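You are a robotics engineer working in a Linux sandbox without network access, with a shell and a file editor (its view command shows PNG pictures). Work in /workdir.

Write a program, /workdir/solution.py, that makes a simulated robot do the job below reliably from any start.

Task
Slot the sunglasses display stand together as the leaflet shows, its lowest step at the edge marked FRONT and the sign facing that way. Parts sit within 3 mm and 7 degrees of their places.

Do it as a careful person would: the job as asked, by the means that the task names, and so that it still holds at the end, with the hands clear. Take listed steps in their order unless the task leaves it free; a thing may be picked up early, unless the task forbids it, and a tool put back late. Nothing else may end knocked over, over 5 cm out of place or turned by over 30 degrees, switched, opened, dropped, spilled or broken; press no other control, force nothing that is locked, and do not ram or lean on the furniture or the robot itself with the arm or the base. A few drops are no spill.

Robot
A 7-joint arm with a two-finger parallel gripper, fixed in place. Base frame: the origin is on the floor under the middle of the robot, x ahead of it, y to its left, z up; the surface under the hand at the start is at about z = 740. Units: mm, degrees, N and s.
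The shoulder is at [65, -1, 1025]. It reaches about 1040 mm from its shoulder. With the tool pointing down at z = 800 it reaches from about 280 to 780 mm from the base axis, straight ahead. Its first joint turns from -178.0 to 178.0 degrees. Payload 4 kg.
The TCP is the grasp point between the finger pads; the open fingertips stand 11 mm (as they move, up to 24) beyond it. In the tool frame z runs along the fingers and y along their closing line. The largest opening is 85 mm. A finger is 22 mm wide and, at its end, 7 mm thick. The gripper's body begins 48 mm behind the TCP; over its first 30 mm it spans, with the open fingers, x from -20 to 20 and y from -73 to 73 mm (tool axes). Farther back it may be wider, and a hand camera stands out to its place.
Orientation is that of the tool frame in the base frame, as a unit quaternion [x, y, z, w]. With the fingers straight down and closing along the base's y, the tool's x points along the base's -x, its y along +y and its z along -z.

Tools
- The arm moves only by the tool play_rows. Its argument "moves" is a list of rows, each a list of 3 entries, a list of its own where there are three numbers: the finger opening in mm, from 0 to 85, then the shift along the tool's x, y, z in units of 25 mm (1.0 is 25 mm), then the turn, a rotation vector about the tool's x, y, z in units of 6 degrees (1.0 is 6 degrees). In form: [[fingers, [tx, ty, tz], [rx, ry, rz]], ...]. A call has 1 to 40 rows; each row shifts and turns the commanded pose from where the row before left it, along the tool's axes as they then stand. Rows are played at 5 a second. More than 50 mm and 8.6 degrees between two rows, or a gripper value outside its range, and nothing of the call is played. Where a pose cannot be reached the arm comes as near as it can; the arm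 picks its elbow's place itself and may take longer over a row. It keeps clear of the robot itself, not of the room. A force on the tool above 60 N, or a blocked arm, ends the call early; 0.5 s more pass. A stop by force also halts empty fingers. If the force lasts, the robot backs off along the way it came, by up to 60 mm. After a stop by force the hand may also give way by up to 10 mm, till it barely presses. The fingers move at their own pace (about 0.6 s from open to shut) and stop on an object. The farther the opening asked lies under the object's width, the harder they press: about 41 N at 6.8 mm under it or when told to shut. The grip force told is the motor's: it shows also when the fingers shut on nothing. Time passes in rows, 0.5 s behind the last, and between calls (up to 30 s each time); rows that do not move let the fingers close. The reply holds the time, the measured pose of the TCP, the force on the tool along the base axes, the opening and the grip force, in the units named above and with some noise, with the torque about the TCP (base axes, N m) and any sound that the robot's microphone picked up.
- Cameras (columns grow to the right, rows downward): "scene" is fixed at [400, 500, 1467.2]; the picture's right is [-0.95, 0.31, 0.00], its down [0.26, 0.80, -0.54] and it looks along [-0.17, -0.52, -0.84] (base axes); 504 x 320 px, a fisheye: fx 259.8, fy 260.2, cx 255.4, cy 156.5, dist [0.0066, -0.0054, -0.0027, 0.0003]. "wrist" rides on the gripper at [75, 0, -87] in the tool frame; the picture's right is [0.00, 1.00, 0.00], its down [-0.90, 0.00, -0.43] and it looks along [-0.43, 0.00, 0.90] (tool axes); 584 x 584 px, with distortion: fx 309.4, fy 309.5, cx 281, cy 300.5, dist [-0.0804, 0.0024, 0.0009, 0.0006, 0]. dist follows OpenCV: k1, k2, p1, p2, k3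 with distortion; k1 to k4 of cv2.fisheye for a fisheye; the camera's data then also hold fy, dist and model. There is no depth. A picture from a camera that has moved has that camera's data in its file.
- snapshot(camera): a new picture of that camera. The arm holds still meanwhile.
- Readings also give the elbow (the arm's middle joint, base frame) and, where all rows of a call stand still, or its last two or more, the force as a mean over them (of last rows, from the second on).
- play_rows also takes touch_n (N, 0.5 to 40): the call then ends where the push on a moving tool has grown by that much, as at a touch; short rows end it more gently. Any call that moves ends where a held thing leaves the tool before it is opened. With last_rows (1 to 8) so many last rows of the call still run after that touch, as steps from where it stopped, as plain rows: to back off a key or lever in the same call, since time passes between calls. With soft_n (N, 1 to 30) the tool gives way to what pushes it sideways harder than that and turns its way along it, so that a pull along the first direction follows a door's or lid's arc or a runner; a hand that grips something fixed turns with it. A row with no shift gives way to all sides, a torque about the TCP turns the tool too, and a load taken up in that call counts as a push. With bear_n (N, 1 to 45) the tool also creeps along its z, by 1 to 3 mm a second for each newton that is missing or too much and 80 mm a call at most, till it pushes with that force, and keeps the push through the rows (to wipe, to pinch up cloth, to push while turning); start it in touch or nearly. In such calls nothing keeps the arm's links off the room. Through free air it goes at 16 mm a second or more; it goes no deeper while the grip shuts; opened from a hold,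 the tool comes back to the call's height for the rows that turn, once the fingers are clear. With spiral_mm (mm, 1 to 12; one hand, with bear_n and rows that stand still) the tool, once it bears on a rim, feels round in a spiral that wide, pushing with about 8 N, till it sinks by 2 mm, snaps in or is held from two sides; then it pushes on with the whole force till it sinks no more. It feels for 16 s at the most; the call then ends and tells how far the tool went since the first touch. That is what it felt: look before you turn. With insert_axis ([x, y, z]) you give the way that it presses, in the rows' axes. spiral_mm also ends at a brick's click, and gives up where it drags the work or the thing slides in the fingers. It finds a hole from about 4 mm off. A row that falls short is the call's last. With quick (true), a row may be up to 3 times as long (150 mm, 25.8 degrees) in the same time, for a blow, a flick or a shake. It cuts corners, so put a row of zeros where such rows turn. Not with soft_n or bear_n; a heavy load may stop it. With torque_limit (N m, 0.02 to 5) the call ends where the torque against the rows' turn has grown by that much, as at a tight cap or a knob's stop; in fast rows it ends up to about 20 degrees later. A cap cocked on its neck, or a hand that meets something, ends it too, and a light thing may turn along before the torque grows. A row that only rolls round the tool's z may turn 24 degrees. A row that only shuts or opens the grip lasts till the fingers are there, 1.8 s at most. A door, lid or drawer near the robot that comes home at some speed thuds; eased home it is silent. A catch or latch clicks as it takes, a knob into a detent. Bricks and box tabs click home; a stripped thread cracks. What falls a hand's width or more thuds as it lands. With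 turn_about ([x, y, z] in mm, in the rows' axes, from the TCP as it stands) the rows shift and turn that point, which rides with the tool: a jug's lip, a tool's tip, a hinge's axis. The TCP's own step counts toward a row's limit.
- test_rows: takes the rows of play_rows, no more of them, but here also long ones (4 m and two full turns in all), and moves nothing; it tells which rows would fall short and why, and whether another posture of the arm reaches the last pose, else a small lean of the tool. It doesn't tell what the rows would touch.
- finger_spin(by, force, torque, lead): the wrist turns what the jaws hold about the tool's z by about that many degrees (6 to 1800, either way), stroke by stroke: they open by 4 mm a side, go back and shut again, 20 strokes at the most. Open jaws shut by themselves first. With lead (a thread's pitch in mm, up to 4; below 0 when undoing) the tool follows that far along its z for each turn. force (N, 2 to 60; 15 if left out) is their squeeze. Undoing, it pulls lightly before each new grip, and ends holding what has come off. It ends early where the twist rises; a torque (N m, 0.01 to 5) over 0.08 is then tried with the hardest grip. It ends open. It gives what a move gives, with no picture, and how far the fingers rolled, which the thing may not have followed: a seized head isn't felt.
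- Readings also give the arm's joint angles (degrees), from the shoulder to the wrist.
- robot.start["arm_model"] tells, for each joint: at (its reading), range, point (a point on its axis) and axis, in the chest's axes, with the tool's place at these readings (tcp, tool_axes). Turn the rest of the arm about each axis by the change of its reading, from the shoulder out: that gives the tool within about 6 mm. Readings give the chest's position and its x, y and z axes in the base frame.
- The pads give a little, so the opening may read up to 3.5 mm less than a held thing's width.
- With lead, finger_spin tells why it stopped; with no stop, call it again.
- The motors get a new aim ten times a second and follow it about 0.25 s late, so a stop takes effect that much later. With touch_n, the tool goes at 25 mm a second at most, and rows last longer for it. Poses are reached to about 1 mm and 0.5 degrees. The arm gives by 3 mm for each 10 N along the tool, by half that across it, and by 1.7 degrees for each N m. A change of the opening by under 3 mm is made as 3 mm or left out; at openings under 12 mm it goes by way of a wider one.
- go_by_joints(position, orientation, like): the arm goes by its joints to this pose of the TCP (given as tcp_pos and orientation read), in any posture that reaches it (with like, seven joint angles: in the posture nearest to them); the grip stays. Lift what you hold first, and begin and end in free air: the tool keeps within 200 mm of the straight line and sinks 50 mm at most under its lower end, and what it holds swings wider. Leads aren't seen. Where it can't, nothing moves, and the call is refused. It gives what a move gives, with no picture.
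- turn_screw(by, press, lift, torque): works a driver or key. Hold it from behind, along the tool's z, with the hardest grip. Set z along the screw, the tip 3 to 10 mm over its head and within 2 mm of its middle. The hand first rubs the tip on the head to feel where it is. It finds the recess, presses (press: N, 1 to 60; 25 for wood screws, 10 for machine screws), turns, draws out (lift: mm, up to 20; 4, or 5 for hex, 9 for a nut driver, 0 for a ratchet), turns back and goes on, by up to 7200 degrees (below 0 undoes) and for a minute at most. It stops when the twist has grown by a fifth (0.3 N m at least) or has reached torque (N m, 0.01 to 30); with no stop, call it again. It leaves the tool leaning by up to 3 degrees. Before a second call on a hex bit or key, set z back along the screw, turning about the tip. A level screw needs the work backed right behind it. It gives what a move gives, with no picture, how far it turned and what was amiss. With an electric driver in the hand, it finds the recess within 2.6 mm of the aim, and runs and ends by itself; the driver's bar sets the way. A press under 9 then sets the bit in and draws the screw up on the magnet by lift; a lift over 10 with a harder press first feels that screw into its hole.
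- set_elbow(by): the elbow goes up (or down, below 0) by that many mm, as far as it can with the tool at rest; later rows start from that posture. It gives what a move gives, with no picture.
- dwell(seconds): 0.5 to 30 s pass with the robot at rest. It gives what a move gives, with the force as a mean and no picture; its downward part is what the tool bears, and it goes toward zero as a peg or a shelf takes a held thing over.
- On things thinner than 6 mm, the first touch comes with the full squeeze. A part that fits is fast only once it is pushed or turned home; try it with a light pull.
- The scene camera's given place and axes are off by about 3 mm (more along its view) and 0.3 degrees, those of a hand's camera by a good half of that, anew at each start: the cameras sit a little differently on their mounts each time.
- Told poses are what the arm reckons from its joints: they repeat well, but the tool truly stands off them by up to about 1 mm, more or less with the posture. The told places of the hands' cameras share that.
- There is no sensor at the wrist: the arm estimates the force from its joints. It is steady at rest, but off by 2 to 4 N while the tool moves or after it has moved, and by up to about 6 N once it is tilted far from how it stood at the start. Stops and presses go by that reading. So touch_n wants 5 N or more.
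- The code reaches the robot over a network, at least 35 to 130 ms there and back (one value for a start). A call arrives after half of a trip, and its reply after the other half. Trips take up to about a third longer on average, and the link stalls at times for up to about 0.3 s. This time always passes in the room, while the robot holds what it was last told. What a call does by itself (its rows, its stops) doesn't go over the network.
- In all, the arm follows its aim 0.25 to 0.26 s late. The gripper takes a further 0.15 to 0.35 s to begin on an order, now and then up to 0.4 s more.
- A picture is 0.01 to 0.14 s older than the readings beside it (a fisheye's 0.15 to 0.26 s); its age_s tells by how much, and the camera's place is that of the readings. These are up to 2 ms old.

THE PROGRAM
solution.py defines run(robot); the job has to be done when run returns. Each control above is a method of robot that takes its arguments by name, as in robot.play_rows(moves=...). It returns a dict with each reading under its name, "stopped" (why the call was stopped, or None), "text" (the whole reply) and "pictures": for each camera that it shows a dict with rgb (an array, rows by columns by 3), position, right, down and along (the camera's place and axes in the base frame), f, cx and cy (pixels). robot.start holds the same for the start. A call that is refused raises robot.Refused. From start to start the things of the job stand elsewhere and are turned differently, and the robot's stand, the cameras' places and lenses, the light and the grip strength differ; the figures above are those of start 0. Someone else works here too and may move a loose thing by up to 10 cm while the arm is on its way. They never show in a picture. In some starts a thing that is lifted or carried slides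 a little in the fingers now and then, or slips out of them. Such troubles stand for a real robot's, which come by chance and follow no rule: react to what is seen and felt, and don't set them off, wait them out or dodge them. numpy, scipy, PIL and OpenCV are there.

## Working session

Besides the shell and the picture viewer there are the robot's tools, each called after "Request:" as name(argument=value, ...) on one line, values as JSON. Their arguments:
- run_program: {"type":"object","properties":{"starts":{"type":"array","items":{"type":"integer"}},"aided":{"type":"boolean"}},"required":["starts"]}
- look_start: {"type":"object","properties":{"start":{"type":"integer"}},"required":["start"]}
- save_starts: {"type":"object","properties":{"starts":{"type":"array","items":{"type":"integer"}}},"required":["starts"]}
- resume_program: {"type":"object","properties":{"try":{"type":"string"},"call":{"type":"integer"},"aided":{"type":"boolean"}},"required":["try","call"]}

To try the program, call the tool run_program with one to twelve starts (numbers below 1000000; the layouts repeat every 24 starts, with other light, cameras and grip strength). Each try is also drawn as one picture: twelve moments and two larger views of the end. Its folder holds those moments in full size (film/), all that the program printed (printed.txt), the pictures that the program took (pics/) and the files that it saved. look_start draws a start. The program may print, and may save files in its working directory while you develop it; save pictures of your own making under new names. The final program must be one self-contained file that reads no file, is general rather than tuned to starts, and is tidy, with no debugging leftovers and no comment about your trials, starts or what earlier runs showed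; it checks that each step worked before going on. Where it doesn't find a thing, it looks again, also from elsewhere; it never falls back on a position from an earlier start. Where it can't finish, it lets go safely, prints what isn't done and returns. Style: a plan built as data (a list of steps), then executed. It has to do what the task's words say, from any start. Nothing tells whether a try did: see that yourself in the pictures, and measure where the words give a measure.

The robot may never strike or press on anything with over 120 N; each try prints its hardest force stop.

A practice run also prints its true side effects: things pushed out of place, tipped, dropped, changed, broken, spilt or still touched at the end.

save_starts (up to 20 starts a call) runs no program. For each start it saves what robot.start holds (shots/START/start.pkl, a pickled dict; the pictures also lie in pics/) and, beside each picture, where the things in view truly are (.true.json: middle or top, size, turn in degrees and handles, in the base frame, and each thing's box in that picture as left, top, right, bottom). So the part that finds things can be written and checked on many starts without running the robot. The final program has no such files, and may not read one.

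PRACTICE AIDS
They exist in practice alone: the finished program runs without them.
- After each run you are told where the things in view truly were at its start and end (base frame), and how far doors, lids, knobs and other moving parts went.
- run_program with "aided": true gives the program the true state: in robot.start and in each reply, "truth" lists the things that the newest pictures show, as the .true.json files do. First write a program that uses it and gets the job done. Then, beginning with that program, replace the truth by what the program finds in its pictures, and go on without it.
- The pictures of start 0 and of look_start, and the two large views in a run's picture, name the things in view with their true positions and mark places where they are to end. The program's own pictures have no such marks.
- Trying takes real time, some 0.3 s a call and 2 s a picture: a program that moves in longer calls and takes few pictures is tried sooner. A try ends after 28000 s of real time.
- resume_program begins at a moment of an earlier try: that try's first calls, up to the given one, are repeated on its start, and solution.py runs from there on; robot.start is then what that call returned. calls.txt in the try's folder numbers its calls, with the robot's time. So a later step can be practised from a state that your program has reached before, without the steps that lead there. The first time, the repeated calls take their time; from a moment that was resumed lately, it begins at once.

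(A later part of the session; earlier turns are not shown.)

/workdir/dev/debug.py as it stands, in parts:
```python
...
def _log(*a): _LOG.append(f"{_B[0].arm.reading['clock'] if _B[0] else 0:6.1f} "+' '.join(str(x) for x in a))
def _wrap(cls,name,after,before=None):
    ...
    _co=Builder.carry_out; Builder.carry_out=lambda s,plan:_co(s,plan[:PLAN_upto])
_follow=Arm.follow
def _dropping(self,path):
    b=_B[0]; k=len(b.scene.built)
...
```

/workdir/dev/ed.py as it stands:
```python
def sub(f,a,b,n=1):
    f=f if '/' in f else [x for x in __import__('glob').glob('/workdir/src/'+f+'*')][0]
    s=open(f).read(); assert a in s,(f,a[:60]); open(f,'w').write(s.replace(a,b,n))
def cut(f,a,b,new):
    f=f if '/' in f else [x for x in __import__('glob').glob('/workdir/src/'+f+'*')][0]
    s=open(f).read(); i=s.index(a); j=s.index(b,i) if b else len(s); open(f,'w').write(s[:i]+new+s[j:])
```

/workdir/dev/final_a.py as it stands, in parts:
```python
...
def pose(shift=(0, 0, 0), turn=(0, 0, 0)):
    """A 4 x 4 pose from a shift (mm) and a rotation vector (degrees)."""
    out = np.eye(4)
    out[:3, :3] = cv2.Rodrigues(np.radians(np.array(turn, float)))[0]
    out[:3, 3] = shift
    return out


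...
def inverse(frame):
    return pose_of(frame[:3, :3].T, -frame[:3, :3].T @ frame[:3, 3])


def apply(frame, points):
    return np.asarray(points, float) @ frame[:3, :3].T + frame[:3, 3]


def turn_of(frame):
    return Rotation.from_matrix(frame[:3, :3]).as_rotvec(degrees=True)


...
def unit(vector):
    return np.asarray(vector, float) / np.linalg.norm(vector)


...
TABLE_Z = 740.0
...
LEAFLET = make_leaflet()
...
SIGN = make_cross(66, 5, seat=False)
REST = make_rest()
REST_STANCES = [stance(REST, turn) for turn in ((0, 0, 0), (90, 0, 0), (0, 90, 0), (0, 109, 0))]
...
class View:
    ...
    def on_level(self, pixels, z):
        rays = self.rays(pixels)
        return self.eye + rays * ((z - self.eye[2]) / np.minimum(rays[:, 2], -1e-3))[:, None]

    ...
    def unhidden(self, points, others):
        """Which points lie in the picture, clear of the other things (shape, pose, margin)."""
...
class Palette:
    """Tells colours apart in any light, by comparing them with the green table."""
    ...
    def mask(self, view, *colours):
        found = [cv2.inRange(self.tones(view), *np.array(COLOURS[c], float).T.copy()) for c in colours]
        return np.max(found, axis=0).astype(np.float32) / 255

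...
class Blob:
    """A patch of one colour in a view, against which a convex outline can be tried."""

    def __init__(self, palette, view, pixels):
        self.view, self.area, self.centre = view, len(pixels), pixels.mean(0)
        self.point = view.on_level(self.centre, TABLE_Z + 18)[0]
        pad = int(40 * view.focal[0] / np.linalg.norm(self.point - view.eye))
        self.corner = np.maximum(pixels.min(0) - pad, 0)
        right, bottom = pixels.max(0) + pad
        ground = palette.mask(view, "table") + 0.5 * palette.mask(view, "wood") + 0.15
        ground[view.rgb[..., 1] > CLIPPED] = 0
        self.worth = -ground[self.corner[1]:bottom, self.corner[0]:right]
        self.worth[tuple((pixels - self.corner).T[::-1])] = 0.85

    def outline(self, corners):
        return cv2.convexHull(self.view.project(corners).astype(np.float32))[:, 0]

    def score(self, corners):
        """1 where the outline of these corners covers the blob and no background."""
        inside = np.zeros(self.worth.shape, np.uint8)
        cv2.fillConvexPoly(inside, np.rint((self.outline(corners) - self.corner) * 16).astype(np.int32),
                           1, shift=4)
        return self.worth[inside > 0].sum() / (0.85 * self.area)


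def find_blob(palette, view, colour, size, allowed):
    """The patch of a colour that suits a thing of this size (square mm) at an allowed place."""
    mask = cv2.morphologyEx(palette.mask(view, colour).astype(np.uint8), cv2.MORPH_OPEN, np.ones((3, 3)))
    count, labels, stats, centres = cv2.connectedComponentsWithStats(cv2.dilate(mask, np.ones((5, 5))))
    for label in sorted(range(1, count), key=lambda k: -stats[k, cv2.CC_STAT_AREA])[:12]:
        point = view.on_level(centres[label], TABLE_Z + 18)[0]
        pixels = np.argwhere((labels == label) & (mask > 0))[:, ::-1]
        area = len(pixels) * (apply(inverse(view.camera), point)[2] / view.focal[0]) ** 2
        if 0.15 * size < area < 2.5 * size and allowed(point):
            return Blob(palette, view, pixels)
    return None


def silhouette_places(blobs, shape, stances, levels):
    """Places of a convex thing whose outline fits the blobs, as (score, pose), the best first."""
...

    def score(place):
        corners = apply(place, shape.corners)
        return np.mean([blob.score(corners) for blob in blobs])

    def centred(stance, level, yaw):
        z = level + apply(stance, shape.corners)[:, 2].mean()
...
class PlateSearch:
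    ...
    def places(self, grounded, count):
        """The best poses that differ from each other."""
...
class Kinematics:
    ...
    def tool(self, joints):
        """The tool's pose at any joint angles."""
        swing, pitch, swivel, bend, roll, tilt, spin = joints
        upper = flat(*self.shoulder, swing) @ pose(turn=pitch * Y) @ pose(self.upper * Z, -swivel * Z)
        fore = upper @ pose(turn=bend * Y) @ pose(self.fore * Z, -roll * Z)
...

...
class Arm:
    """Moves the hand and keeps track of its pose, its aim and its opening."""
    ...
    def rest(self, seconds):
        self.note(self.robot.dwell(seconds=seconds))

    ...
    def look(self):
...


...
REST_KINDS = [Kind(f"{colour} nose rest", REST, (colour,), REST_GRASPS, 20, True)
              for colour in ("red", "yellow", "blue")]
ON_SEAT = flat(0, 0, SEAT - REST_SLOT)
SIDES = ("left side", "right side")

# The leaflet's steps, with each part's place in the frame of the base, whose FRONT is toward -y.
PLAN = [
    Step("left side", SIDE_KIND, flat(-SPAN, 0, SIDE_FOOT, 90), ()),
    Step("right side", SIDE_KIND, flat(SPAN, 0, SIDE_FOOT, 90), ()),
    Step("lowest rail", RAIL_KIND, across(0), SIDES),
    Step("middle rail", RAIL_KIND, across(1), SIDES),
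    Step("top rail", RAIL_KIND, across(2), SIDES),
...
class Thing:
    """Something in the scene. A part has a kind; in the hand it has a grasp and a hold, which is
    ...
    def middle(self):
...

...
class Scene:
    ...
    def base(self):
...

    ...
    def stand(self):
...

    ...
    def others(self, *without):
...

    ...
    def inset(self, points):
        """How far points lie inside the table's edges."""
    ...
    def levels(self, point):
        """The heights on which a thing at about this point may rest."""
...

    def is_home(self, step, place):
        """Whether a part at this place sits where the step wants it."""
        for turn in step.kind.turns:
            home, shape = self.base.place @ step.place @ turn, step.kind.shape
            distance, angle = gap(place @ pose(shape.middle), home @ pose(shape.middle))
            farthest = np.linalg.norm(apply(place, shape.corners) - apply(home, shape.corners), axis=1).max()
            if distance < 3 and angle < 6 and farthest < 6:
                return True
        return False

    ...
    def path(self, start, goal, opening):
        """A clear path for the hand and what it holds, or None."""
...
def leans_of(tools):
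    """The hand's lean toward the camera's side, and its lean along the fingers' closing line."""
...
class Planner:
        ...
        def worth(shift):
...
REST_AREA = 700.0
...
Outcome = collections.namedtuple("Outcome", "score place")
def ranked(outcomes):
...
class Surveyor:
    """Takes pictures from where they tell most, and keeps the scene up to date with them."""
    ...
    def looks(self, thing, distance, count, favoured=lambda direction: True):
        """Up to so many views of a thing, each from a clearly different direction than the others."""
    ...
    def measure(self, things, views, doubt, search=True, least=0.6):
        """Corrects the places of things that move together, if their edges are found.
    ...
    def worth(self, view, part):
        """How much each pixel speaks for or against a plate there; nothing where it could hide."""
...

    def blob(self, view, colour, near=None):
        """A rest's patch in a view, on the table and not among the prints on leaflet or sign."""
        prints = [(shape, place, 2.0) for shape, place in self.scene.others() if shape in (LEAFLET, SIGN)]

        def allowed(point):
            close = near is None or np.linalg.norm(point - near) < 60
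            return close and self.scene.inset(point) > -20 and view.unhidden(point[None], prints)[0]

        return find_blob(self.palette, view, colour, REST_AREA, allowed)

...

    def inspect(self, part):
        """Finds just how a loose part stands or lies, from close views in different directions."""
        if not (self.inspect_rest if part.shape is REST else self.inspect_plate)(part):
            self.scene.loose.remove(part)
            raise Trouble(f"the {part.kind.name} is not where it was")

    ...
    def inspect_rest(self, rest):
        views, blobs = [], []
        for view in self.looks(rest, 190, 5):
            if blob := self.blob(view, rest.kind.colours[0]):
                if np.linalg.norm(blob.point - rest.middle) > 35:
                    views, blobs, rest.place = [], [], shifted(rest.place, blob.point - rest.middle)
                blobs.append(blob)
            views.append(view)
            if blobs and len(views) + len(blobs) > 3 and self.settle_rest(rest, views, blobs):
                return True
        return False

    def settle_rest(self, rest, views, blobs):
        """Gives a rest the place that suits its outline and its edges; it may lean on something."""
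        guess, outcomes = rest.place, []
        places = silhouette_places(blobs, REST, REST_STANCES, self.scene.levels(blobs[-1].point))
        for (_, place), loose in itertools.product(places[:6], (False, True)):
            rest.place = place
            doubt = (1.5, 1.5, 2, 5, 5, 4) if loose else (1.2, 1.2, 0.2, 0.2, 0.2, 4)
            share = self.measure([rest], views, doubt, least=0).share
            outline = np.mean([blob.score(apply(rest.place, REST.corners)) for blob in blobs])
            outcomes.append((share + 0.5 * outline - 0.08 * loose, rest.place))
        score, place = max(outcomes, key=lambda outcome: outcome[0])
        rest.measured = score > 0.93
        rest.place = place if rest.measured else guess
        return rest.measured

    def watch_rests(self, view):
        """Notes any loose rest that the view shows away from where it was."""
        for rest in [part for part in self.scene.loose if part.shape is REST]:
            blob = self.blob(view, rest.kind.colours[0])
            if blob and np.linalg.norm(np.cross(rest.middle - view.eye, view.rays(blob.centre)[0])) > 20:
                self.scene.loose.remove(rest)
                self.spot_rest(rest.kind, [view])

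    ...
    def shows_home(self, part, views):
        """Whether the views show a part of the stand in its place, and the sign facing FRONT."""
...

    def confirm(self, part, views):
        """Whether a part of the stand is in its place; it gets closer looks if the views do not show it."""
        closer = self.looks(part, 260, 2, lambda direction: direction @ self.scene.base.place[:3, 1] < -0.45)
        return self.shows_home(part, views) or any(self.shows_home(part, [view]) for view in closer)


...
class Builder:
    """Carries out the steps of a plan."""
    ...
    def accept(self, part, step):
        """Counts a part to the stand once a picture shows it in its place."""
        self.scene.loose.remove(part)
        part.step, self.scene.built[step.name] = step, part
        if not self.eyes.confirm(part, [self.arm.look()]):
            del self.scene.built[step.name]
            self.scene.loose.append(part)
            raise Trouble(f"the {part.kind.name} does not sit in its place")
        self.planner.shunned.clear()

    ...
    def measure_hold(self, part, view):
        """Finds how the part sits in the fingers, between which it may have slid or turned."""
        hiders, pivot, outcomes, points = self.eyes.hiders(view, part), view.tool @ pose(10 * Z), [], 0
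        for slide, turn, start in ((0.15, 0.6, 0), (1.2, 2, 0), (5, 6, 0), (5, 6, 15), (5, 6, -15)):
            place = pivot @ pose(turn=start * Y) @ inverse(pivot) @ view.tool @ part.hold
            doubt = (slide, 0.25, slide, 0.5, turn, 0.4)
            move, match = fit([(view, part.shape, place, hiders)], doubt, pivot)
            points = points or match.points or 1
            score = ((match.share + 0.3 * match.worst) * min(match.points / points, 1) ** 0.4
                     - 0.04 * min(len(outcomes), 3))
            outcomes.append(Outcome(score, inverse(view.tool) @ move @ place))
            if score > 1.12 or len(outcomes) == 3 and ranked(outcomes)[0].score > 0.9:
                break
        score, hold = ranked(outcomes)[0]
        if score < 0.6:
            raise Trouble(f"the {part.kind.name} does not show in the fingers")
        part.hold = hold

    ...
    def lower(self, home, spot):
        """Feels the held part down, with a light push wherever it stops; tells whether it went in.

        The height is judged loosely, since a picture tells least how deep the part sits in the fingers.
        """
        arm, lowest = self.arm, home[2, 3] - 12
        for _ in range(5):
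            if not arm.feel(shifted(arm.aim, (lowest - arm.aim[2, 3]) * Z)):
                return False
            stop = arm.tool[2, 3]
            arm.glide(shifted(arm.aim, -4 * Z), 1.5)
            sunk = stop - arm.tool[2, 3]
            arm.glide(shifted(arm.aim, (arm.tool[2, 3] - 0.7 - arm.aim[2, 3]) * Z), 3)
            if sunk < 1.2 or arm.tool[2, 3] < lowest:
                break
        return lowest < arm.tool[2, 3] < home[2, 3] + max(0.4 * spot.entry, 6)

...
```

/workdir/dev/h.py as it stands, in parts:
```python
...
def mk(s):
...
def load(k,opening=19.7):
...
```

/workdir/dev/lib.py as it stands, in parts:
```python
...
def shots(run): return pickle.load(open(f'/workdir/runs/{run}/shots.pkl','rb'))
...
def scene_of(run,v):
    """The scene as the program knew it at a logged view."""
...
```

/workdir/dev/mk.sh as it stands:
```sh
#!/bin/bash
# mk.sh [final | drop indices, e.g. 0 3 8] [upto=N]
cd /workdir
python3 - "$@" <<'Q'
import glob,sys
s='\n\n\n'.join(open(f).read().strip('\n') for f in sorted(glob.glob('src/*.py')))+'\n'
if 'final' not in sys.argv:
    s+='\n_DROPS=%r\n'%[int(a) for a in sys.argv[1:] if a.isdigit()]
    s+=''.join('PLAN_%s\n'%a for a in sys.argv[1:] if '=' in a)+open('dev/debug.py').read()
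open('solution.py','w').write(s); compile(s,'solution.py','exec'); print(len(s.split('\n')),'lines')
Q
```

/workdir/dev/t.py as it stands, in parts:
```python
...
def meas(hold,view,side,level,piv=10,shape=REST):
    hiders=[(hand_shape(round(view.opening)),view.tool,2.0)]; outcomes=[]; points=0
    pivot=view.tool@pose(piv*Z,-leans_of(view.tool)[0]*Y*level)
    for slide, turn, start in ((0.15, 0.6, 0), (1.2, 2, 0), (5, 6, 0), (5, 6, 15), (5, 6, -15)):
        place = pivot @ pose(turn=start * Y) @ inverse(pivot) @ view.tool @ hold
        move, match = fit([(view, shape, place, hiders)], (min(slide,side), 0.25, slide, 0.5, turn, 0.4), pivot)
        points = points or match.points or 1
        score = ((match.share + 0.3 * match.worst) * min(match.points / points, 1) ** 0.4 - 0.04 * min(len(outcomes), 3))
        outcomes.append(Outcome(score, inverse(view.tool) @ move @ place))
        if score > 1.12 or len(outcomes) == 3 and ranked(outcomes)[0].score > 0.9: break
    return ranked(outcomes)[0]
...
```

```bash
cd /workdir; rm -rf src_v7; cp -r src src_v7; cd dev; cat > e.py <<'E'
from ed import *
# --- blobs at any height
sub('35','''    """A patch of one colour in a view, against which a convex outline can be tried."""

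    def __init__(self, palette, view, pixels):
        self.view, self.area, self.centre = view, len(pixels), pixels.mean(0)
        self.point = view.on_level(self.centre, TABLE_Z + 18)[0]
''','''    """A patch of one colour at about a given height, against which a convex outline can be tried."""

    def __init__(self, palette, view, pixels, z):
        self.view, self.area, self.centre = view, len(pixels), pixels.mean(0)
        self.point = view.on_level(self.centre, z)[0]
''')
cut('35','''    def score(self, corners):
        """1 where the outline''','''    mask = cv2.morphologyEx(palette.mask(view, colour)''','''    def covered(self, corners):
        """The worth of each pixel within the outline of these corners."""
        inside = np.zeros(self.worth.shape, np.uint8)
        cv2.fillConvexPoly(inside, np.rint((self.outline(corners) - self.corner) * 16).astype(np.int32),
                           1, shift=4)
        return self.worth[inside > 0]

    def score(self, corners):
        """1 where the outline of these corners covers the blob and no background."""
        return self.covered(corners).sum() / (0.85 * self.area)

    def beyond(self, corners):
        """The share of the blob that lies outside the outline of these corners."""
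        return 1 - (self.covered(corners) > 0).sum() / self.area


def outline_score(blobs, shape, place):
    corners = apply(place, shape.corners)
    return np.mean([blob.score(corners) for blob in blobs])


def find_blob(palette, view, colour, size, z, allowed):
    """The patch of a colour that suits a thing of this size (square mm) at an allowed place."""
''')
sub('35','point = view.on_level(centres[label], TABLE_Z + 18)[0]','point = view.on_level(centres[label], z)[0]')
sub('35','return Blob(palette, view, pixels)','return Blob(palette, view, pixels, z)')
sub('35','''
    def score(place):
        corners = apply(place, shape.corners)
        return np.mean([blob.score(corners) for blob in blobs])
''','''    score = functools.partial(outline_score, blobs, shape)
''')
# --- perches
sub('45','''SIDES = ("left side", "right side")
''','''# How a rest may sit, from its place on the seat: well, caught on the seat's rim, or tipped into it.
PERCHES = [pose(REST.middle + (way * x, 0, z), way * tilt * Y) @ pose(-REST.middle) for way in (-1, 1)
           for x, z, tilt in ((0.7, 0, 0), (4, 8, 0), (3, 6, -8), (0, 4, -15), (0, 3, -23), (-2, 3, -32))]
SIDES = ("left side", "right side")
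''')
sub('50','''    def is_home(self, step, place):''','''    def free_seats(self):
        """The places for rests that are still empty on the rails in the stand."""
        return [self.base.place @ step.place for step in PLAN
                if step.kind in REST_KINDS and step.name not in self.built and step.onto[0] in self.built]

    def is_home(self, step, place):''')
cut('60','''    def blob(self, view, colour, near=None):''','''    def inspect(self, part):''','''    def blob(self, view, kind, z):
        """A rest's patch in a view, over the table and not among the prints on leaflet or sign."""
        prints = [(shape, place, 2.0) for shape, place in self.scene.others() if shape in (LEAFLET, SIGN)]

        def allowed(point):
            return self.scene.inset(point) > -20 and view.unhidden(point[None], prints)[0]

        return find_blob(self.palette, view, kind.colours[0], REST_AREA, z, allowed)

    def rest_places(self, blobs):
        """Places of a rest that suit its patches, the best first: on a free seat, or else on the ground."""
        point = max(blobs, key=lambda blob: blob.area).point
        for seat in self.scene.free_seats():
            if np.linalg.norm(apply(seat, REST.middle) - point) < 20:
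                outcomes = ranked(Outcome(outline_score(blobs, REST, seat @ perch), seat @ perch)
                                  for perch in PERCHES)
                if outcomes[0].score > 0.65:
                    return outcomes
        if point[2] > TABLE_Z + 50:
            return []
        blobs = [blob for blob in blobs if np.linalg.norm(blob.point - point) < 50]
        return silhouette_places(blobs, REST, REST_STANCES, self.scene.levels(point))

    def spot_rest(self, kind, views):
        """Adds a rest to the scene, roughly, if the views show it."""
        for z in [apply(seat, REST.middle)[2] for seat in self.scene.free_seats()] + [TABLE_Z + 18]:
            blobs = [blob for view in views if (blob := self.blob(view, kind, z))]
            for _, place in self.rest_places(blobs) if blobs else ():
                return self.scene.loose.append(Thing(REST, place, kind))

''')
sub('60','if blob := self.blob(view, rest.kind.colours[0]):','if blob := self.blob(view, rest.kind, rest.middle[2]):')
sub('60','''        places = silhouette_places(blobs, REST, REST_STANCES, self.scene.levels(blobs[-1].point))
        for (_, place), loose in itertools.product(places[:6], (False, True)):''','''        for (_, place), loose in itertools.product(self.rest_places(blobs)[:6], (False, True)):''')
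sub('60','''            outline = np.mean([blob.score(apply(rest.place, REST.corners)) for blob in blobs])
            outcomes.append((share + 0.5 * outline - 0.08 * loose, rest.place))
        score, place = max(outcomes, key=lambda outcome: outcome[0])
''','''            score = share + 0.5 * outline_score(blobs, REST, rest.place) - 0.08 * loose
            outcomes.append(Outcome(score, rest.place))
        score, place = ranked(outcomes)[0]
''')
sub('60','guess, outcomes = rest.place, []','guess, outcomes = rest.place, [Outcome(0, rest.place)]')
sub('60','blob = self.blob(view, rest.kind.colours[0])','blob = self.blob(view, rest.kind, rest.middle[2])')
cut('60','''    def confirm(self, part, views):''',None,'''    def sticks_out(self, rest, view):
        """Whether a view shows a rest's colour well outside the outline that it should have."""
        blob = self.blob(view, rest.kind, rest.middle[2])
        roomy = apply(rest.place, REST.corners + 2 * np.sign(REST.corners - REST.middle))
        return bool(blob) and np.linalg.norm(blob.point - rest.middle) < 25 and blob.beyond(roomy) > 0.06

    def confirm(self, part, views):
        """Whether a part of the stand is in its place; it gets closer looks if the views do not show it.

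        A rest is judged from the front, since from along its rail a tipped one looks much the same.
        """
        front, is_rest = -self.scene.base.place[:3, 1], part.shape is REST
        views = [view for view in views if not is_rest or unit(view.eye - part.middle) @ front > 0.3]
        closer = self.looks(part, 260, 2, lambda direction: direction @ front > 0.45)
        for batch in itertools.chain([views], ([view] for view in closer)):
            home = self.shows_home(part, batch)
            if is_rest and any(self.sticks_out(part, view) for view in batch):
                return False
            if home:
                return True
        return False
''')
# --- hold and height
cut('70','''        """Finds how the part sits in the fingers''','''        for slide, turn, start in''','''        """Finds how the part sits in the fingers, between which it may have slid down or turned.

        A rest is too small to show its distance from the camera, so it is allowed little sideways shift.
        """
        hiders, outcomes, points = self.eyes.hiders(view, part), [], 0
        pivot = view.tool @ pose(14 * Z, -leans_of(view.tool)[0] * Y)
        sideways = 0.6 if part.shape is REST else 5
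''')
sub('70','doubt = (slide, 0.25, slide, 0.5, turn, 0.4)','doubt = (min(slide, sideways), 0.25, slide, 0.5, turn, 0.4)')
sub('70','''        return lowest < arm.tool[2, 3] < home[2, 3] + max(0.4 * spot.entry, 6)''','''        slack = 5 if self.scene.load.shape is REST else max(0.4 * spot.entry, 6)
        return lowest < arm.tool[2, 3] < home[2, 3] + slack''')
E
python3 e.py; cd ..; dev/mk.sh; grep -n '.\{111,\}' src/*.py; cd dev
cat > t2.py <<'E'
from h import *
import os
def spill(e,v,rest):
    blob=e.blob(v,rest.kind,rest.middle[2])
    if not blob or np.linalg.norm(blob.point-rest.middle)>25: return np.nan
    return blob.beyond(apply(rest.place, REST.corners + 2 * np.sign(REST.corners - REST.middle)))
rows=[]; nofront=0; n=0
for d in sorted(glob.glob('/workdir/runs/03[2-59]*')):
    run=d.split('/')[-1]
    if not os.path.exists(d+'/shots.pkl') or os.path.getsize(d+'/shots.pkl')>260e6: continue
    Sh=shots(run); idx=[i for i,s in enumerate(Sh) if 'survey' in s['tag']][-3:]
    vs=[mk(Sh[i]) for i in idx]; e=Surveyor(None,scene_of(run,vs[-1])); e.palette=Palette(mk(Sh[0])); del Sh
    front=-e.scene.base.place[:3,1]
    rests=[p for p in e.scene.built.values() if p.shape is REST]
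    for p in rests:
        use=[v for v in vs if unit(v.eye-p.middle)@front>.3]; n+=1; nofront+=not use
        home=e.shows_home(p,use)
        rows+=[(run,p.kind.colours[0],bool(home),round(unit(v.eye-p.middle)@front,2),spill(e,v,p)) for v in use]
    if run=='039_start231':
        p=rests[0]; B=[load(k,30) for k in (325,549,562,570,575,577,581)]
        e.measure(e.scene.stand,B[1:],(1,1,0,0,0,.4))
        print('BAD',[(round(unit(v.eye-p.middle)@front,2),round(spill(e,v,p),3)) for v in B])
        for name in ('red nose rest',): del e.scene.built[name]
        e.spot_rest(p.kind,B[3:6]); r=e.scene.loose[-1]; rel=inverse(p.place)@r.place; print('spot',apply(rel,REST.middle)-REST.middle,turn_of(rel))
        use=B[:3]; bl=[e.blob(v,r.kind,r.middle[2]) for v in use]; print(e.settle_rest(r,use,bl)); rel=inverse(p.place)@r.place; print('settle',apply(rel,REST.middle)-REST.middle,turn_of(rel))
print(n,'rests; without front view',nofront,'; rows',len(rows),'no blob',sum(np.isnan(r[4]) for r in rows),'not home',len({r[:2] for r in rows if not r[2]}))
for r in sorted([r for r in rows if r[4]==r[4]],key=lambda r:-r[4])[:6]: print(r)
E
python3 t2.py
```

```text
2538 lines
BAD [(np.float64(-0.0), np.float64(0.012)), (np.float64(-0.38), np.float64(0.109)), (np.float64(-0.37), np.float64(0.111)), (np.float64(-0.01), nan), (np.float64(0.02), nan), (np.float64(-0.01), np.float64(0.122)), (np.float64(0.09), np.float64(0.059))]
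spot [3.12 0.31 6.  ] [-0. -8.  0.]
True
settle [0.96 0.4  3.04] [  0.19 -23.09   0.47]
102 rests; without front view 97 ; rows 5 no blob 1 not home 0
('033_start125', 'blue', True, np.float64(0.31), np.float64(0.0))
('034_start202', 'blue', True, np.float64(0.31), np.float64(0.0))
('035_start208', 'blue', True, np.float64(0.31), np.float64(0.0))
('035_start212', 'blue', True, np.float64(0.31), np.float64(0.0))
```

```bash
cd /workdir/dev; cat > e.py <<'E'
from ed import *
cut('60','''    def confirm(self, part, views):''',None,'''    def confirm(self, part, views):
        """Whether a part of the stand is in its place; it gets closer looks if the views do not show it."""
        closer = self.looks(part, 260, 2, lambda direction: direction @ self.scene.base.place[:3, 1] < -0.45)
        for batch in itertools.chain([views], ([view] for view in closer)):
            home = self.shows_home(part, batch)
            if part.shape is REST and any(self.sticks_out(part, view) for view in batch):
                return False
            if home:
                return True
        return False
''')
sub('70','''        """Counts a part to the stand once a picture shows it in its place."""
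''','''        """Counts a part to the stand once a picture shows it in its place.

        A rest gets a look from the front, since from the hand's side a tipped one looks much the same.
        """
''')
sub('70','self.eyes.confirm(part, [self.arm.look()])','self.eyes.confirm(part, [] if part.shape is REST else [self.arm.look()])')
E
python3 e.py; cd ..; dev/mk.sh; grep -n '.\{111,\}' src/*.py; cd dev
sed -i 's/use=\[v for v in vs if unit(v.eye-p.middle)@front>.3\]; n+=1; nofront+=not use/use=vs; n+=1; k=sum(unit((t@MOUNT)[:3,3]-p.middle)@front>.45 for a in (.3,-.3,0,.6,-.6) for t in e.scene.viewpoints(p.middle,260,a,vs[0].tool,30)); nofront+=not k; K.append(k)/; s/^rows=\[\]/K=[]; rows=[]/' t2.py; echo 'print(sorted(int(k) for k in K)); print(e.shows_home(rests[1],[]))' >> t2.py; python3 t2.py
```

```text
2536 lines
BAD [(np.float64(-0.0), np.float64(0.012)), (np.float64(-0.38), np.float64(0.109)), (np.float64(-0.37), np.float64(0.111)), (np.float64(-0.01), nan), (np.float64(0.02), nan), (np.float64(-0.01), np.float64(0.125)), (np.float64(0.09), np.float64(0.059))]
spot [3.12 0.31 6.  ] [-0. -8.  0.]
True
settle [0.99 0.41 3.04] [  0.2  -23.09   0.53]
102 rests; without front view 0 ; rows 306 no blob 23 not home 0
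('032_start17', 'red', True, np.float64(0.04), np.float64(0.044554455445544594))
('035_start211', 'red', True, np.float64(-0.02), np.float64(0.024742268041237137))
('035_start213', 'red', True, np.float64(0.04), np.float64(0.01744186046511631))
('033_start125', 'red', True, np.float64(-0.18), np.float64(0.014792899408283988))
('033_start126', 'red', True, np.float64(0.05), np.float64(0.012084592145015116))
('032_start23', 'red', True, np.float64(-0.14), np.float64(0.011730205278592365))
[8, 10, 10, 10, 10, 10, 11, 12, 13, 13, 14, 14, 14, 14, 14, 14, 14, 15, 15, 15, 15, 15, 15, 15, 15, 16, 16, 16, 16, 16, 16, 16, 16, 16, 16, 16, 16, 16, 17, 18, 18, 18, 18, 18, 18, 18, 18, 18, 18, 18, 18, 18, 18, 18, 19, 19, 19, 19, 19, 19, 19, 20, 20, 20, 20, 20, 20, 21, 21, 21, 21, 21, 21, 21, 21, 21, 22, 22, 22, 22, 22, 22, 22, 22, 22, 22, 22, 23, 23, 24, 24, 24, 24, 24, 24, 25, 25, 26, 27, 27, 27, 27]
False
```

```bash
cd /workdir/dev; sed -i 's/blob.beyond(roomy) > 0.06/blob.beyond(roomy) > 0.075/' ../src/60_survey.py; python3 - <<'E'
from ed import *
sub('/workdir/dev/debug.py','_follow=Arm.follow\n','''if 'PLAN_skew' in globals():
    _SK=set(); _put=Builder.put; _lower=Builder.lower; _N=STAND_NUDGES
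    def _skewed(self,part,spot):
        global STAND_NUDGES
        if spot.step and part.shape is REST and spot.step.name not in _SK:
            _SK.add(spot.step.name); r=np.random.default_rng(int(abs(self.arm.tool[0,3]*1000))%100000)
            STAND_NUDGES=((r.choice((-1,1))*r.uniform(3.2,6),0),); Builder.lower=lambda *a:_lower(*a) or True; _log('SKEWED',STAND_NUDGES)
        try: return _put(self,part,spot)
        finally: STAND_NUDGES=_N; Builder.lower=_lower
    Builder.put=_skewed
_wrap(Surveyor,'sticks_out',lambda s,r,p,v:r and _log('  STICKS OUT',p.step.name,v.index))
_follow=Arm.follow
''')
E
cd ..; grep -n '.\{111,\}' src/*.py; dev/mk.sh skew=1
```

```text
2548 lines
```

Request:
run_program(starts=[212,214,225])

```text
start 212: the program ran to its end; ended at 865 s after 610 calls; force stops 0; side effects: none; picture: runs/040_start212/film.png
truly, at the start (base frame, mm): stepped side middle [212.0, 670.0, 838.0], turned -137.0 degrees; stepped side middle [271.0, 725.0, 838.0], turned -137.0 degrees; cross rail middle [680.0, 157.0, 767.0], turned -71.0 degrees; red nose rest middle [626.0, 118.0, 772.0], turned 92.0 degrees; cross rail middle [735.0, 176.0, 767.0], turned -71.0 degrees; yellow nose rest middle [625.0, 204.0, 772.0], turned 65.0 degrees; cross rail middle [790.0, 195.0, 767.0], turned -71.0 degrees; blue nose rest middle [664.0, 44.0, 772.0], turned -159.0 degrees; header sign middle [150.0, 612.0, 785.0], turned -47.0 degrees; right display stand parts board middle [699.0, 163.0, 751.0], turned -71.0 degrees; display base middle [477.0, 413.0, 749.0], turned -45.0 degrees
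truly, at the end (base frame, mm): stepped side middle [427.0, 462.0, 832.0], turned -45.0 degrees; stepped side middle [526.0, 363.0, 832.0], turned -45.0 degrees; cross rail middle [437.0, 373.0, 786.0], turned 135.0 degrees; red nose rest middle [437.0, 373.0, 801.0], turned 135.0 degrees; cross rail middle [467.0, 404.0, 824.0], turned -45.0 degrees; yellow nose rest middle [467.0, 404.0, 839.0], turned 135.0 degrees; cross rail middle [499.0, 435.0, 862.0], turned -45.0 degrees; blue nose rest middle [499.0, 435.0, 877.0], turned 135.0 degrees; header sign middle [523.0, 459.0, 922.0], turned -45.0 degrees; display base middle [477.0, 413.0, 749.0], turned -45.0 degrees; right display stand parts board middle [698.0, 163.0, 751.0], turned -71.0 degrees; left display stand parts board middle [209.0, 666.0, 757.0], turned -47.0 degrees
red nose rest: the red nose rest does not sit in its place
yellow nose rest: the yellow nose rest does not sit in its place
blue nose rest: the blue nose rest does not sit in its place
The stand is built.

start 214: the program ran to its end; ended at 1004 s after 741 calls; force stops 0; side effects: none; picture: runs/040_start214/film.png
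truly, at the start (base frame, mm): stepped side middle [523.0, 451.0, 838.0], turned -167.0 degrees; stepped side middle [601.0, 468.0, 838.0], turned -167.0 degrees; cross rail middle [472.0, -206.0, 767.0], turned -87.0 degrees; red nose rest middle [435.0, -131.0, 772.0], turned 30.0 degrees; cross rail middle [530.0, -203.0, 767.0], turned -87.0 degrees; yellow nose rest middle [364.0, -136.0, 772.0], turned -120.0 degrees; cross rail middle [588.0, -201.0, 767.0], turned -87.0 degrees; blue nose rest middle [557.0, -183.0, 772.0], turned -75.0 degrees; header sign middle [440.0, 432.0, 785.0], turned -77.0 degrees; right display stand parts board middle [492.0, -205.0, 751.0], turned -87.0 degrees; display base middle [529.0, 55.0, 749.0], turned -90.0 degrees
truly, at the end (base frame, mm): stepped side middle [529.0, 125.0, 832.0], turned -90.0 degrees; stepped side middle [529.0, -15.0, 832.0], turned -90.0 degrees; cross rail middle [560.0, 55.0, 862.0], turned -90.0 degrees; red nose rest middle [472.0, 55.0, 801.0], turned 90.0 degrees; cross rail middle [473.0, 55.0, 786.0], turned 90.0 degrees; yellow nose rest middle [515.0, 54.0, 839.0], turned -90.0 degrees; cross rail middle [516.0, 55.0, 824.0], turned 90.0 degrees; blue nose rest middle [559.0, 56.0, 877.0], turned 90.0 degrees; header sign middle [594.0, 55.0, 922.0], turned -90.0 degrees; display base middle [529.0, 55.0, 749.0], turned -90.0 degrees; right display stand parts board middle [491.0, -205.0, 751.0], turned -87.0 degrees; display stand leaflet middle [837.0, 126.0, 873.0], turned -90.0 degrees
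yellow nose rest: the yellow nose rest does not sit in its place
blue nose rest: the blue nose rest does not sit in its place
The stand is built.

start 225: the program ran to its end; ended at 806 s after 598 calls; force stops 0; side effects: none; picture: runs/040_start225/film.png
truly, at the start (base frame, mm): stepped side middle [249.0, 634.0, 838.0], turned -133.0 degrees; stepped side middle [303.0, 693.0, 838.0], turned -133.0 degrees; cross rail middle [595.0, 212.0, 767.0], turned -41.0 degrees; red nose rest middle [548.0, 116.0, 772.0], turned -169.0 degrees; cross rail middle [634.0, 256.0, 767.0], turned -41.0 degrees; yellow nose rest middle [630.0, 82.0, 772.0], turned -15.0 degrees; cross rail middle [672.0, 299.0, 767.0], turned -41.0 degrees; blue nose rest middle [616.0, 310.0, 772.0], turned -60.0 degrees; header sign middle [191.0, 572.0, 785.0], turned -43.0 degrees; right display stand parts board middle [609.0, 227.0, 751.0], turned -41.0 degrees; display base middle [441.0, 448.0, 749.0], turned -45.0 degrees
truly, at the end (base frame, mm): stepped side middle [391.0, 497.0, 832.0], turned -45.0 degrees; stepped side middle [490.0, 399.0, 832.0], turned -45.0 degrees; cross rail middle [462.0, 470.0, 862.0], turned -45.0 degrees; red nose rest middle [401.0, 409.0, 801.0], turned 135.0 degrees; cross rail middle [401.0, 409.0, 786.0], turned 135.0 degrees; yellow nose rest middle [432.0, 439.0, 839.0], turned -45.0 degrees; cross rail middle [432.0, 439.0, 824.0], turned -45.0 degrees; blue nose rest middle [462.0, 470.0, 877.0], turned -45.0 degrees; header sign middle [487.0, 494.0, 922.0], turned -45.0 degrees; right display stand parts board middle [609.0, 227.0, 751.0], turned -41.0 degrees; display base middle [441.0, 448.0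, 749.0], turned -45.0 degrees
right side: the side does not sit in its place
red nose rest: the red nose rest does not sit in its place
blue nose rest: the blue nose rest does not sit in its place
The stand is built.
```

```bash
cd /workdir/dev; python3 sum.py 040 SKEWED STICKS 'settle ' 'DONE red' 'DONE yel' 'DONE blue' 'NOT shown' | cut -c1-130; grep -h 'shows_home REST' ../runs/040*/log.txt | awk '{print $(NF-2),$(NF-1),$NF}' | tr '\n' ';'
```

```text
040_start212 865.0 END 9 looks 80 takes 12 lower 0.1 -0.2 0.2 0.0 -0.2 8.0 0.4 8.2 1.7 7.9 0.3 -1.3
     146.2 settle yellow nose rest True [625.5 204.4 772. ] up [-0. -0. 1.]
     294.8 settle red nose rest True [624.8 116.9 772.1] up [0. 0. 1.]
     307.6 SKEWED ((np.float64(-5.266369096094067), 0),)
     328.1 NOT shown home red nose rest 0
     333.9 NOT shown home red nose rest 1
     333.9 STICKS OUT red nose rest 33
     333.9 TROUBLE accept<put<carry<advance the red nose rest does not sit in its place
     385.2 settle red nose rest True [438.7 369.8 805. ] up [ 0.46 -0.01 0.89]
     431.1 NOT shown home red nose rest 0
     452.4 DONE red nose rest
     471.0 settle yellow nose rest True [623.8 203.1 771.9] up [ 0. -0. 1.]
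     484.0 SKEWED ((np.float64(-5.052045636947311), 0),)
     504.4 NOT shown home yellow nose rest 0
     510.2 NOT shown home yellow nose rest 1
     510.2 STICKS OUT yellow nose rest 46
     510.2 TROUBLE accept<put<carry<advance the yellow nose rest does not sit in its place
     548.4 settle yellow nose rest True [465. 405.2 843.3] up [-0.48 -0.01 0.88]
     594.3 NOT shown home yellow nose rest 0
     604.9 DONE yellow nose rest
     633.4 settle blue nose rest True [662.4 43.1 772.1] up [-0. -0. 1.]
     643.6 SKEWED ((np.float64(5.4815176488680635), 0),)
     665.4 NOT shown home blue nose rest 0
     677.0 NOT shown home blue nose rest 1
     677.0 STICKS OUT blue nose rest 60
     677.0 TROUBLE accept<put<carry<advance the blue nose rest does not sit in its place
     714.6 settle blue nose rest True [495.1 436.6 880.4] up [-0.53 -0. 0.85]
     746.1 NOT shown home blue nose rest 0
     754.4 DONE blue nose rest
     787.3 settle sign True [149.7 611.2 783.8] up [-0. -0. 1.]
     831.9 NOT shown home sign 1
     846.7 NOT shown home sign 3
040_start214 1004.4 END 9 looks 85 takes 14 lower 1.4 0.6 -0.3 0.1 0.1 8.1 0.8 2.1 8.2 2.0 0.5 9.0 0.9 -0.5
     141.2 settle blue nose rest True [ 557. -183. 772.4] up [0. 0. 1.]
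     269.9 settle red nose rest True [ 434.5 -131.3 772.1] up [-0. -0. 1.]
     317.2 SKEWED ((np.float64(4.241383658364523), 0),)
     336.3 NOT shown home red nose rest 0
     346.0 DONE red nose rest
     371.5 settle yellow nose rest True [ 316.5 -129.3 750.2] up [-0. 1. 0.]
     423.3 settle yellow nose rest True [ 380. -385.4 751.6] up [-0. 1. -0.02]
     486.8 settle yellow nose rest True [ 437.7 -385.5 760. ] up [-0. -0. 1.]
     508.4 SKEWED ((np.float64(-5.563428585318999), 0),)
     532.5 NOT shown home yellow nose rest 0
     537.0 NOT shown home yellow nose rest 1
     537.0 STICKS OUT yellow nose rest 46
     537.0 TROUBLE accept<put<carry<advance the yellow nose rest does not sit in its place
     585.9 settle yellow nose rest True [516.7 57.7 843.6] up [-0.47 -0.01 0.88]
     635.5 settle yellow nose rest True [466.5 216.8 760.2] up [-0. -0. 1.]
     703.4 NOT shown home yellow nose rest 0
     706.1 DONE yellow nose rest
     735.2 settle blue nose rest True [ 556.8 -182.7 772.8] up [0.04 0. 1. ]
     759.2 SKEWED ((np.float64(5.721525417477276), 0),)
     785.7 NOT shown home blue nose rest 0
     792.4 NOT shown home blue nose rest 1
     792.4 STICKS OUT blue nose rest 65
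     792.4 TROUBLE accept<put<carry<advance the blue nose rest does not sit in its place
     841.6 settle blue nose rest True [559.3 51.4 882.3] up [ 0.47 -0. 0.88]
     888.6 NOT shown home blue nose rest 0
     900.1 DONE blue nose rest
     935.4 settle sign True [440.1 431.9 784.8] up [0. 0.01 1. ]
     974.9 NOT shown home sign 1
     991.0 NOT shown home sign 3
040_start225 805.7 END 9 looks 83 takes 12 lower 1.2 -0.1 1.8 0.0 -0.2 0.2 8.9 -0.2 8.6 7.8 0.7 -0.7
     119.8 NOT shown home right side 1
     130.1 TROUBLE accept<put<carry<advance the side does not sit in its place
     170.0 settle side True [487.5 403.4 831.3] up [ 0. -0.06 1. ]
     218.7 settle blue nose rest True [616.4 310.1 773.8] up [-0.02 0. 1. ]
     358.0 settle red nose rest True [548.5 115.8 771.9] up [0. 0. 1.]
     368.5 SKEWED ((np.float64(-5.647902651977441), 0),)
     388.2 NOT shown home red nose rest 0
     408.6 NOT shown home red nose rest 1
     408.6 STICKS OUT red nose rest 44
     408.6 TROUBLE accept<put<carry<advance the red nose rest does not sit in its place
     453.8 settle red nose rest True [400.6 411.5 804.3] up [-0.49 0.02 0.87]
     481.1 NOT shown home red nose rest 0
     485.7 DONE red nose rest
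     505.3 settle yellow nose rest True [670.1 143.7 771.9] up [-0. 0. 1.]
     514.9 SKEWED ((np.float64(-3.8890270681933305), 0),)
     533.8 NOT shown home yellow nose rest 0
     547.1 DONE yellow nose rest
     576.1 settle blue nose rest True [617.2 309.4 772. ] up [0. 0. 1.]
     587.7 SKEWED ((np.float64(-5.494295838020705), 0),)
     606.9 NOT shown home blue nose rest 0
     615.1 NOT shown home blue nose rest 1
     615.1 STICKS OUT blue nose rest 64
     615.1 TROUBLE accept<put<carry<advance the blue nose rest does not sit in its place
     649.7 settle blue nose rest True [466.1 468.6 881.7] up [0.48 0. 0.87]
     682.5 NOT shown home blue nose rest 0
     696.6 DONE blue nose rest
     732.1 settle sign True [191. 573.9 784. ] up [-0. 0.01 1. ]
     769.3 NOT shown home sign 1
0.0 0.0 BAD;0.4 0.35 BAD;0.0 0.0 BAD;0.88 0.83 ok;0.0 0.0 BAD;0.45 0.37 BAD;0.91 0.84 ok;0.0 0.0 BAD;0.86 0.76 ok;0.0 0.0 BAD;0.44 0.39 BAD;0.94 0.93 ok;0.93 0.86 ok;0.0 0.0 BAD;0.87 0.85 ok;0.89 0.85 ok;0.89 0.88 ok;0.9 0.86 ok;0.0 0.0 BAD;0.91 0.84 ok;0.0 0.0 BAD;0.34 0.26 BAD;0.94 0.87 ok;0.0 0.0 BAD;0.89 0.83 ok;0.0 0.0 BAD;0.36 0.29 BAD;0.96 0.92 ok;0.92 0.86 ok;0.0 0.0 BAD;0.8 0.75 ok;0.88 0.6 ok;0.97 0.95 ok;0.88 0.79 ok;0.0 0.0 BAD;0.25 0.16 BAD;0.0 0.0 BAD;0.98 0.97 ok;0.0 0.0 BAD;0.92 0.85 ok;0.0 0.0 BAD;0.37 0.29 BAD;0.91 0.89 ok;0.92 0.8 ok;0.0 0.0 BAD;0.84 0.81 ok;0.88 0.83 ok;0.87 0.85 ok;0.92 0.77 ok;
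```

```bash
cd /workdir; dev/mk.sh; rm -f dev/seats.pkl dev/holds_table.pkl
```

```text
2547 lines
```

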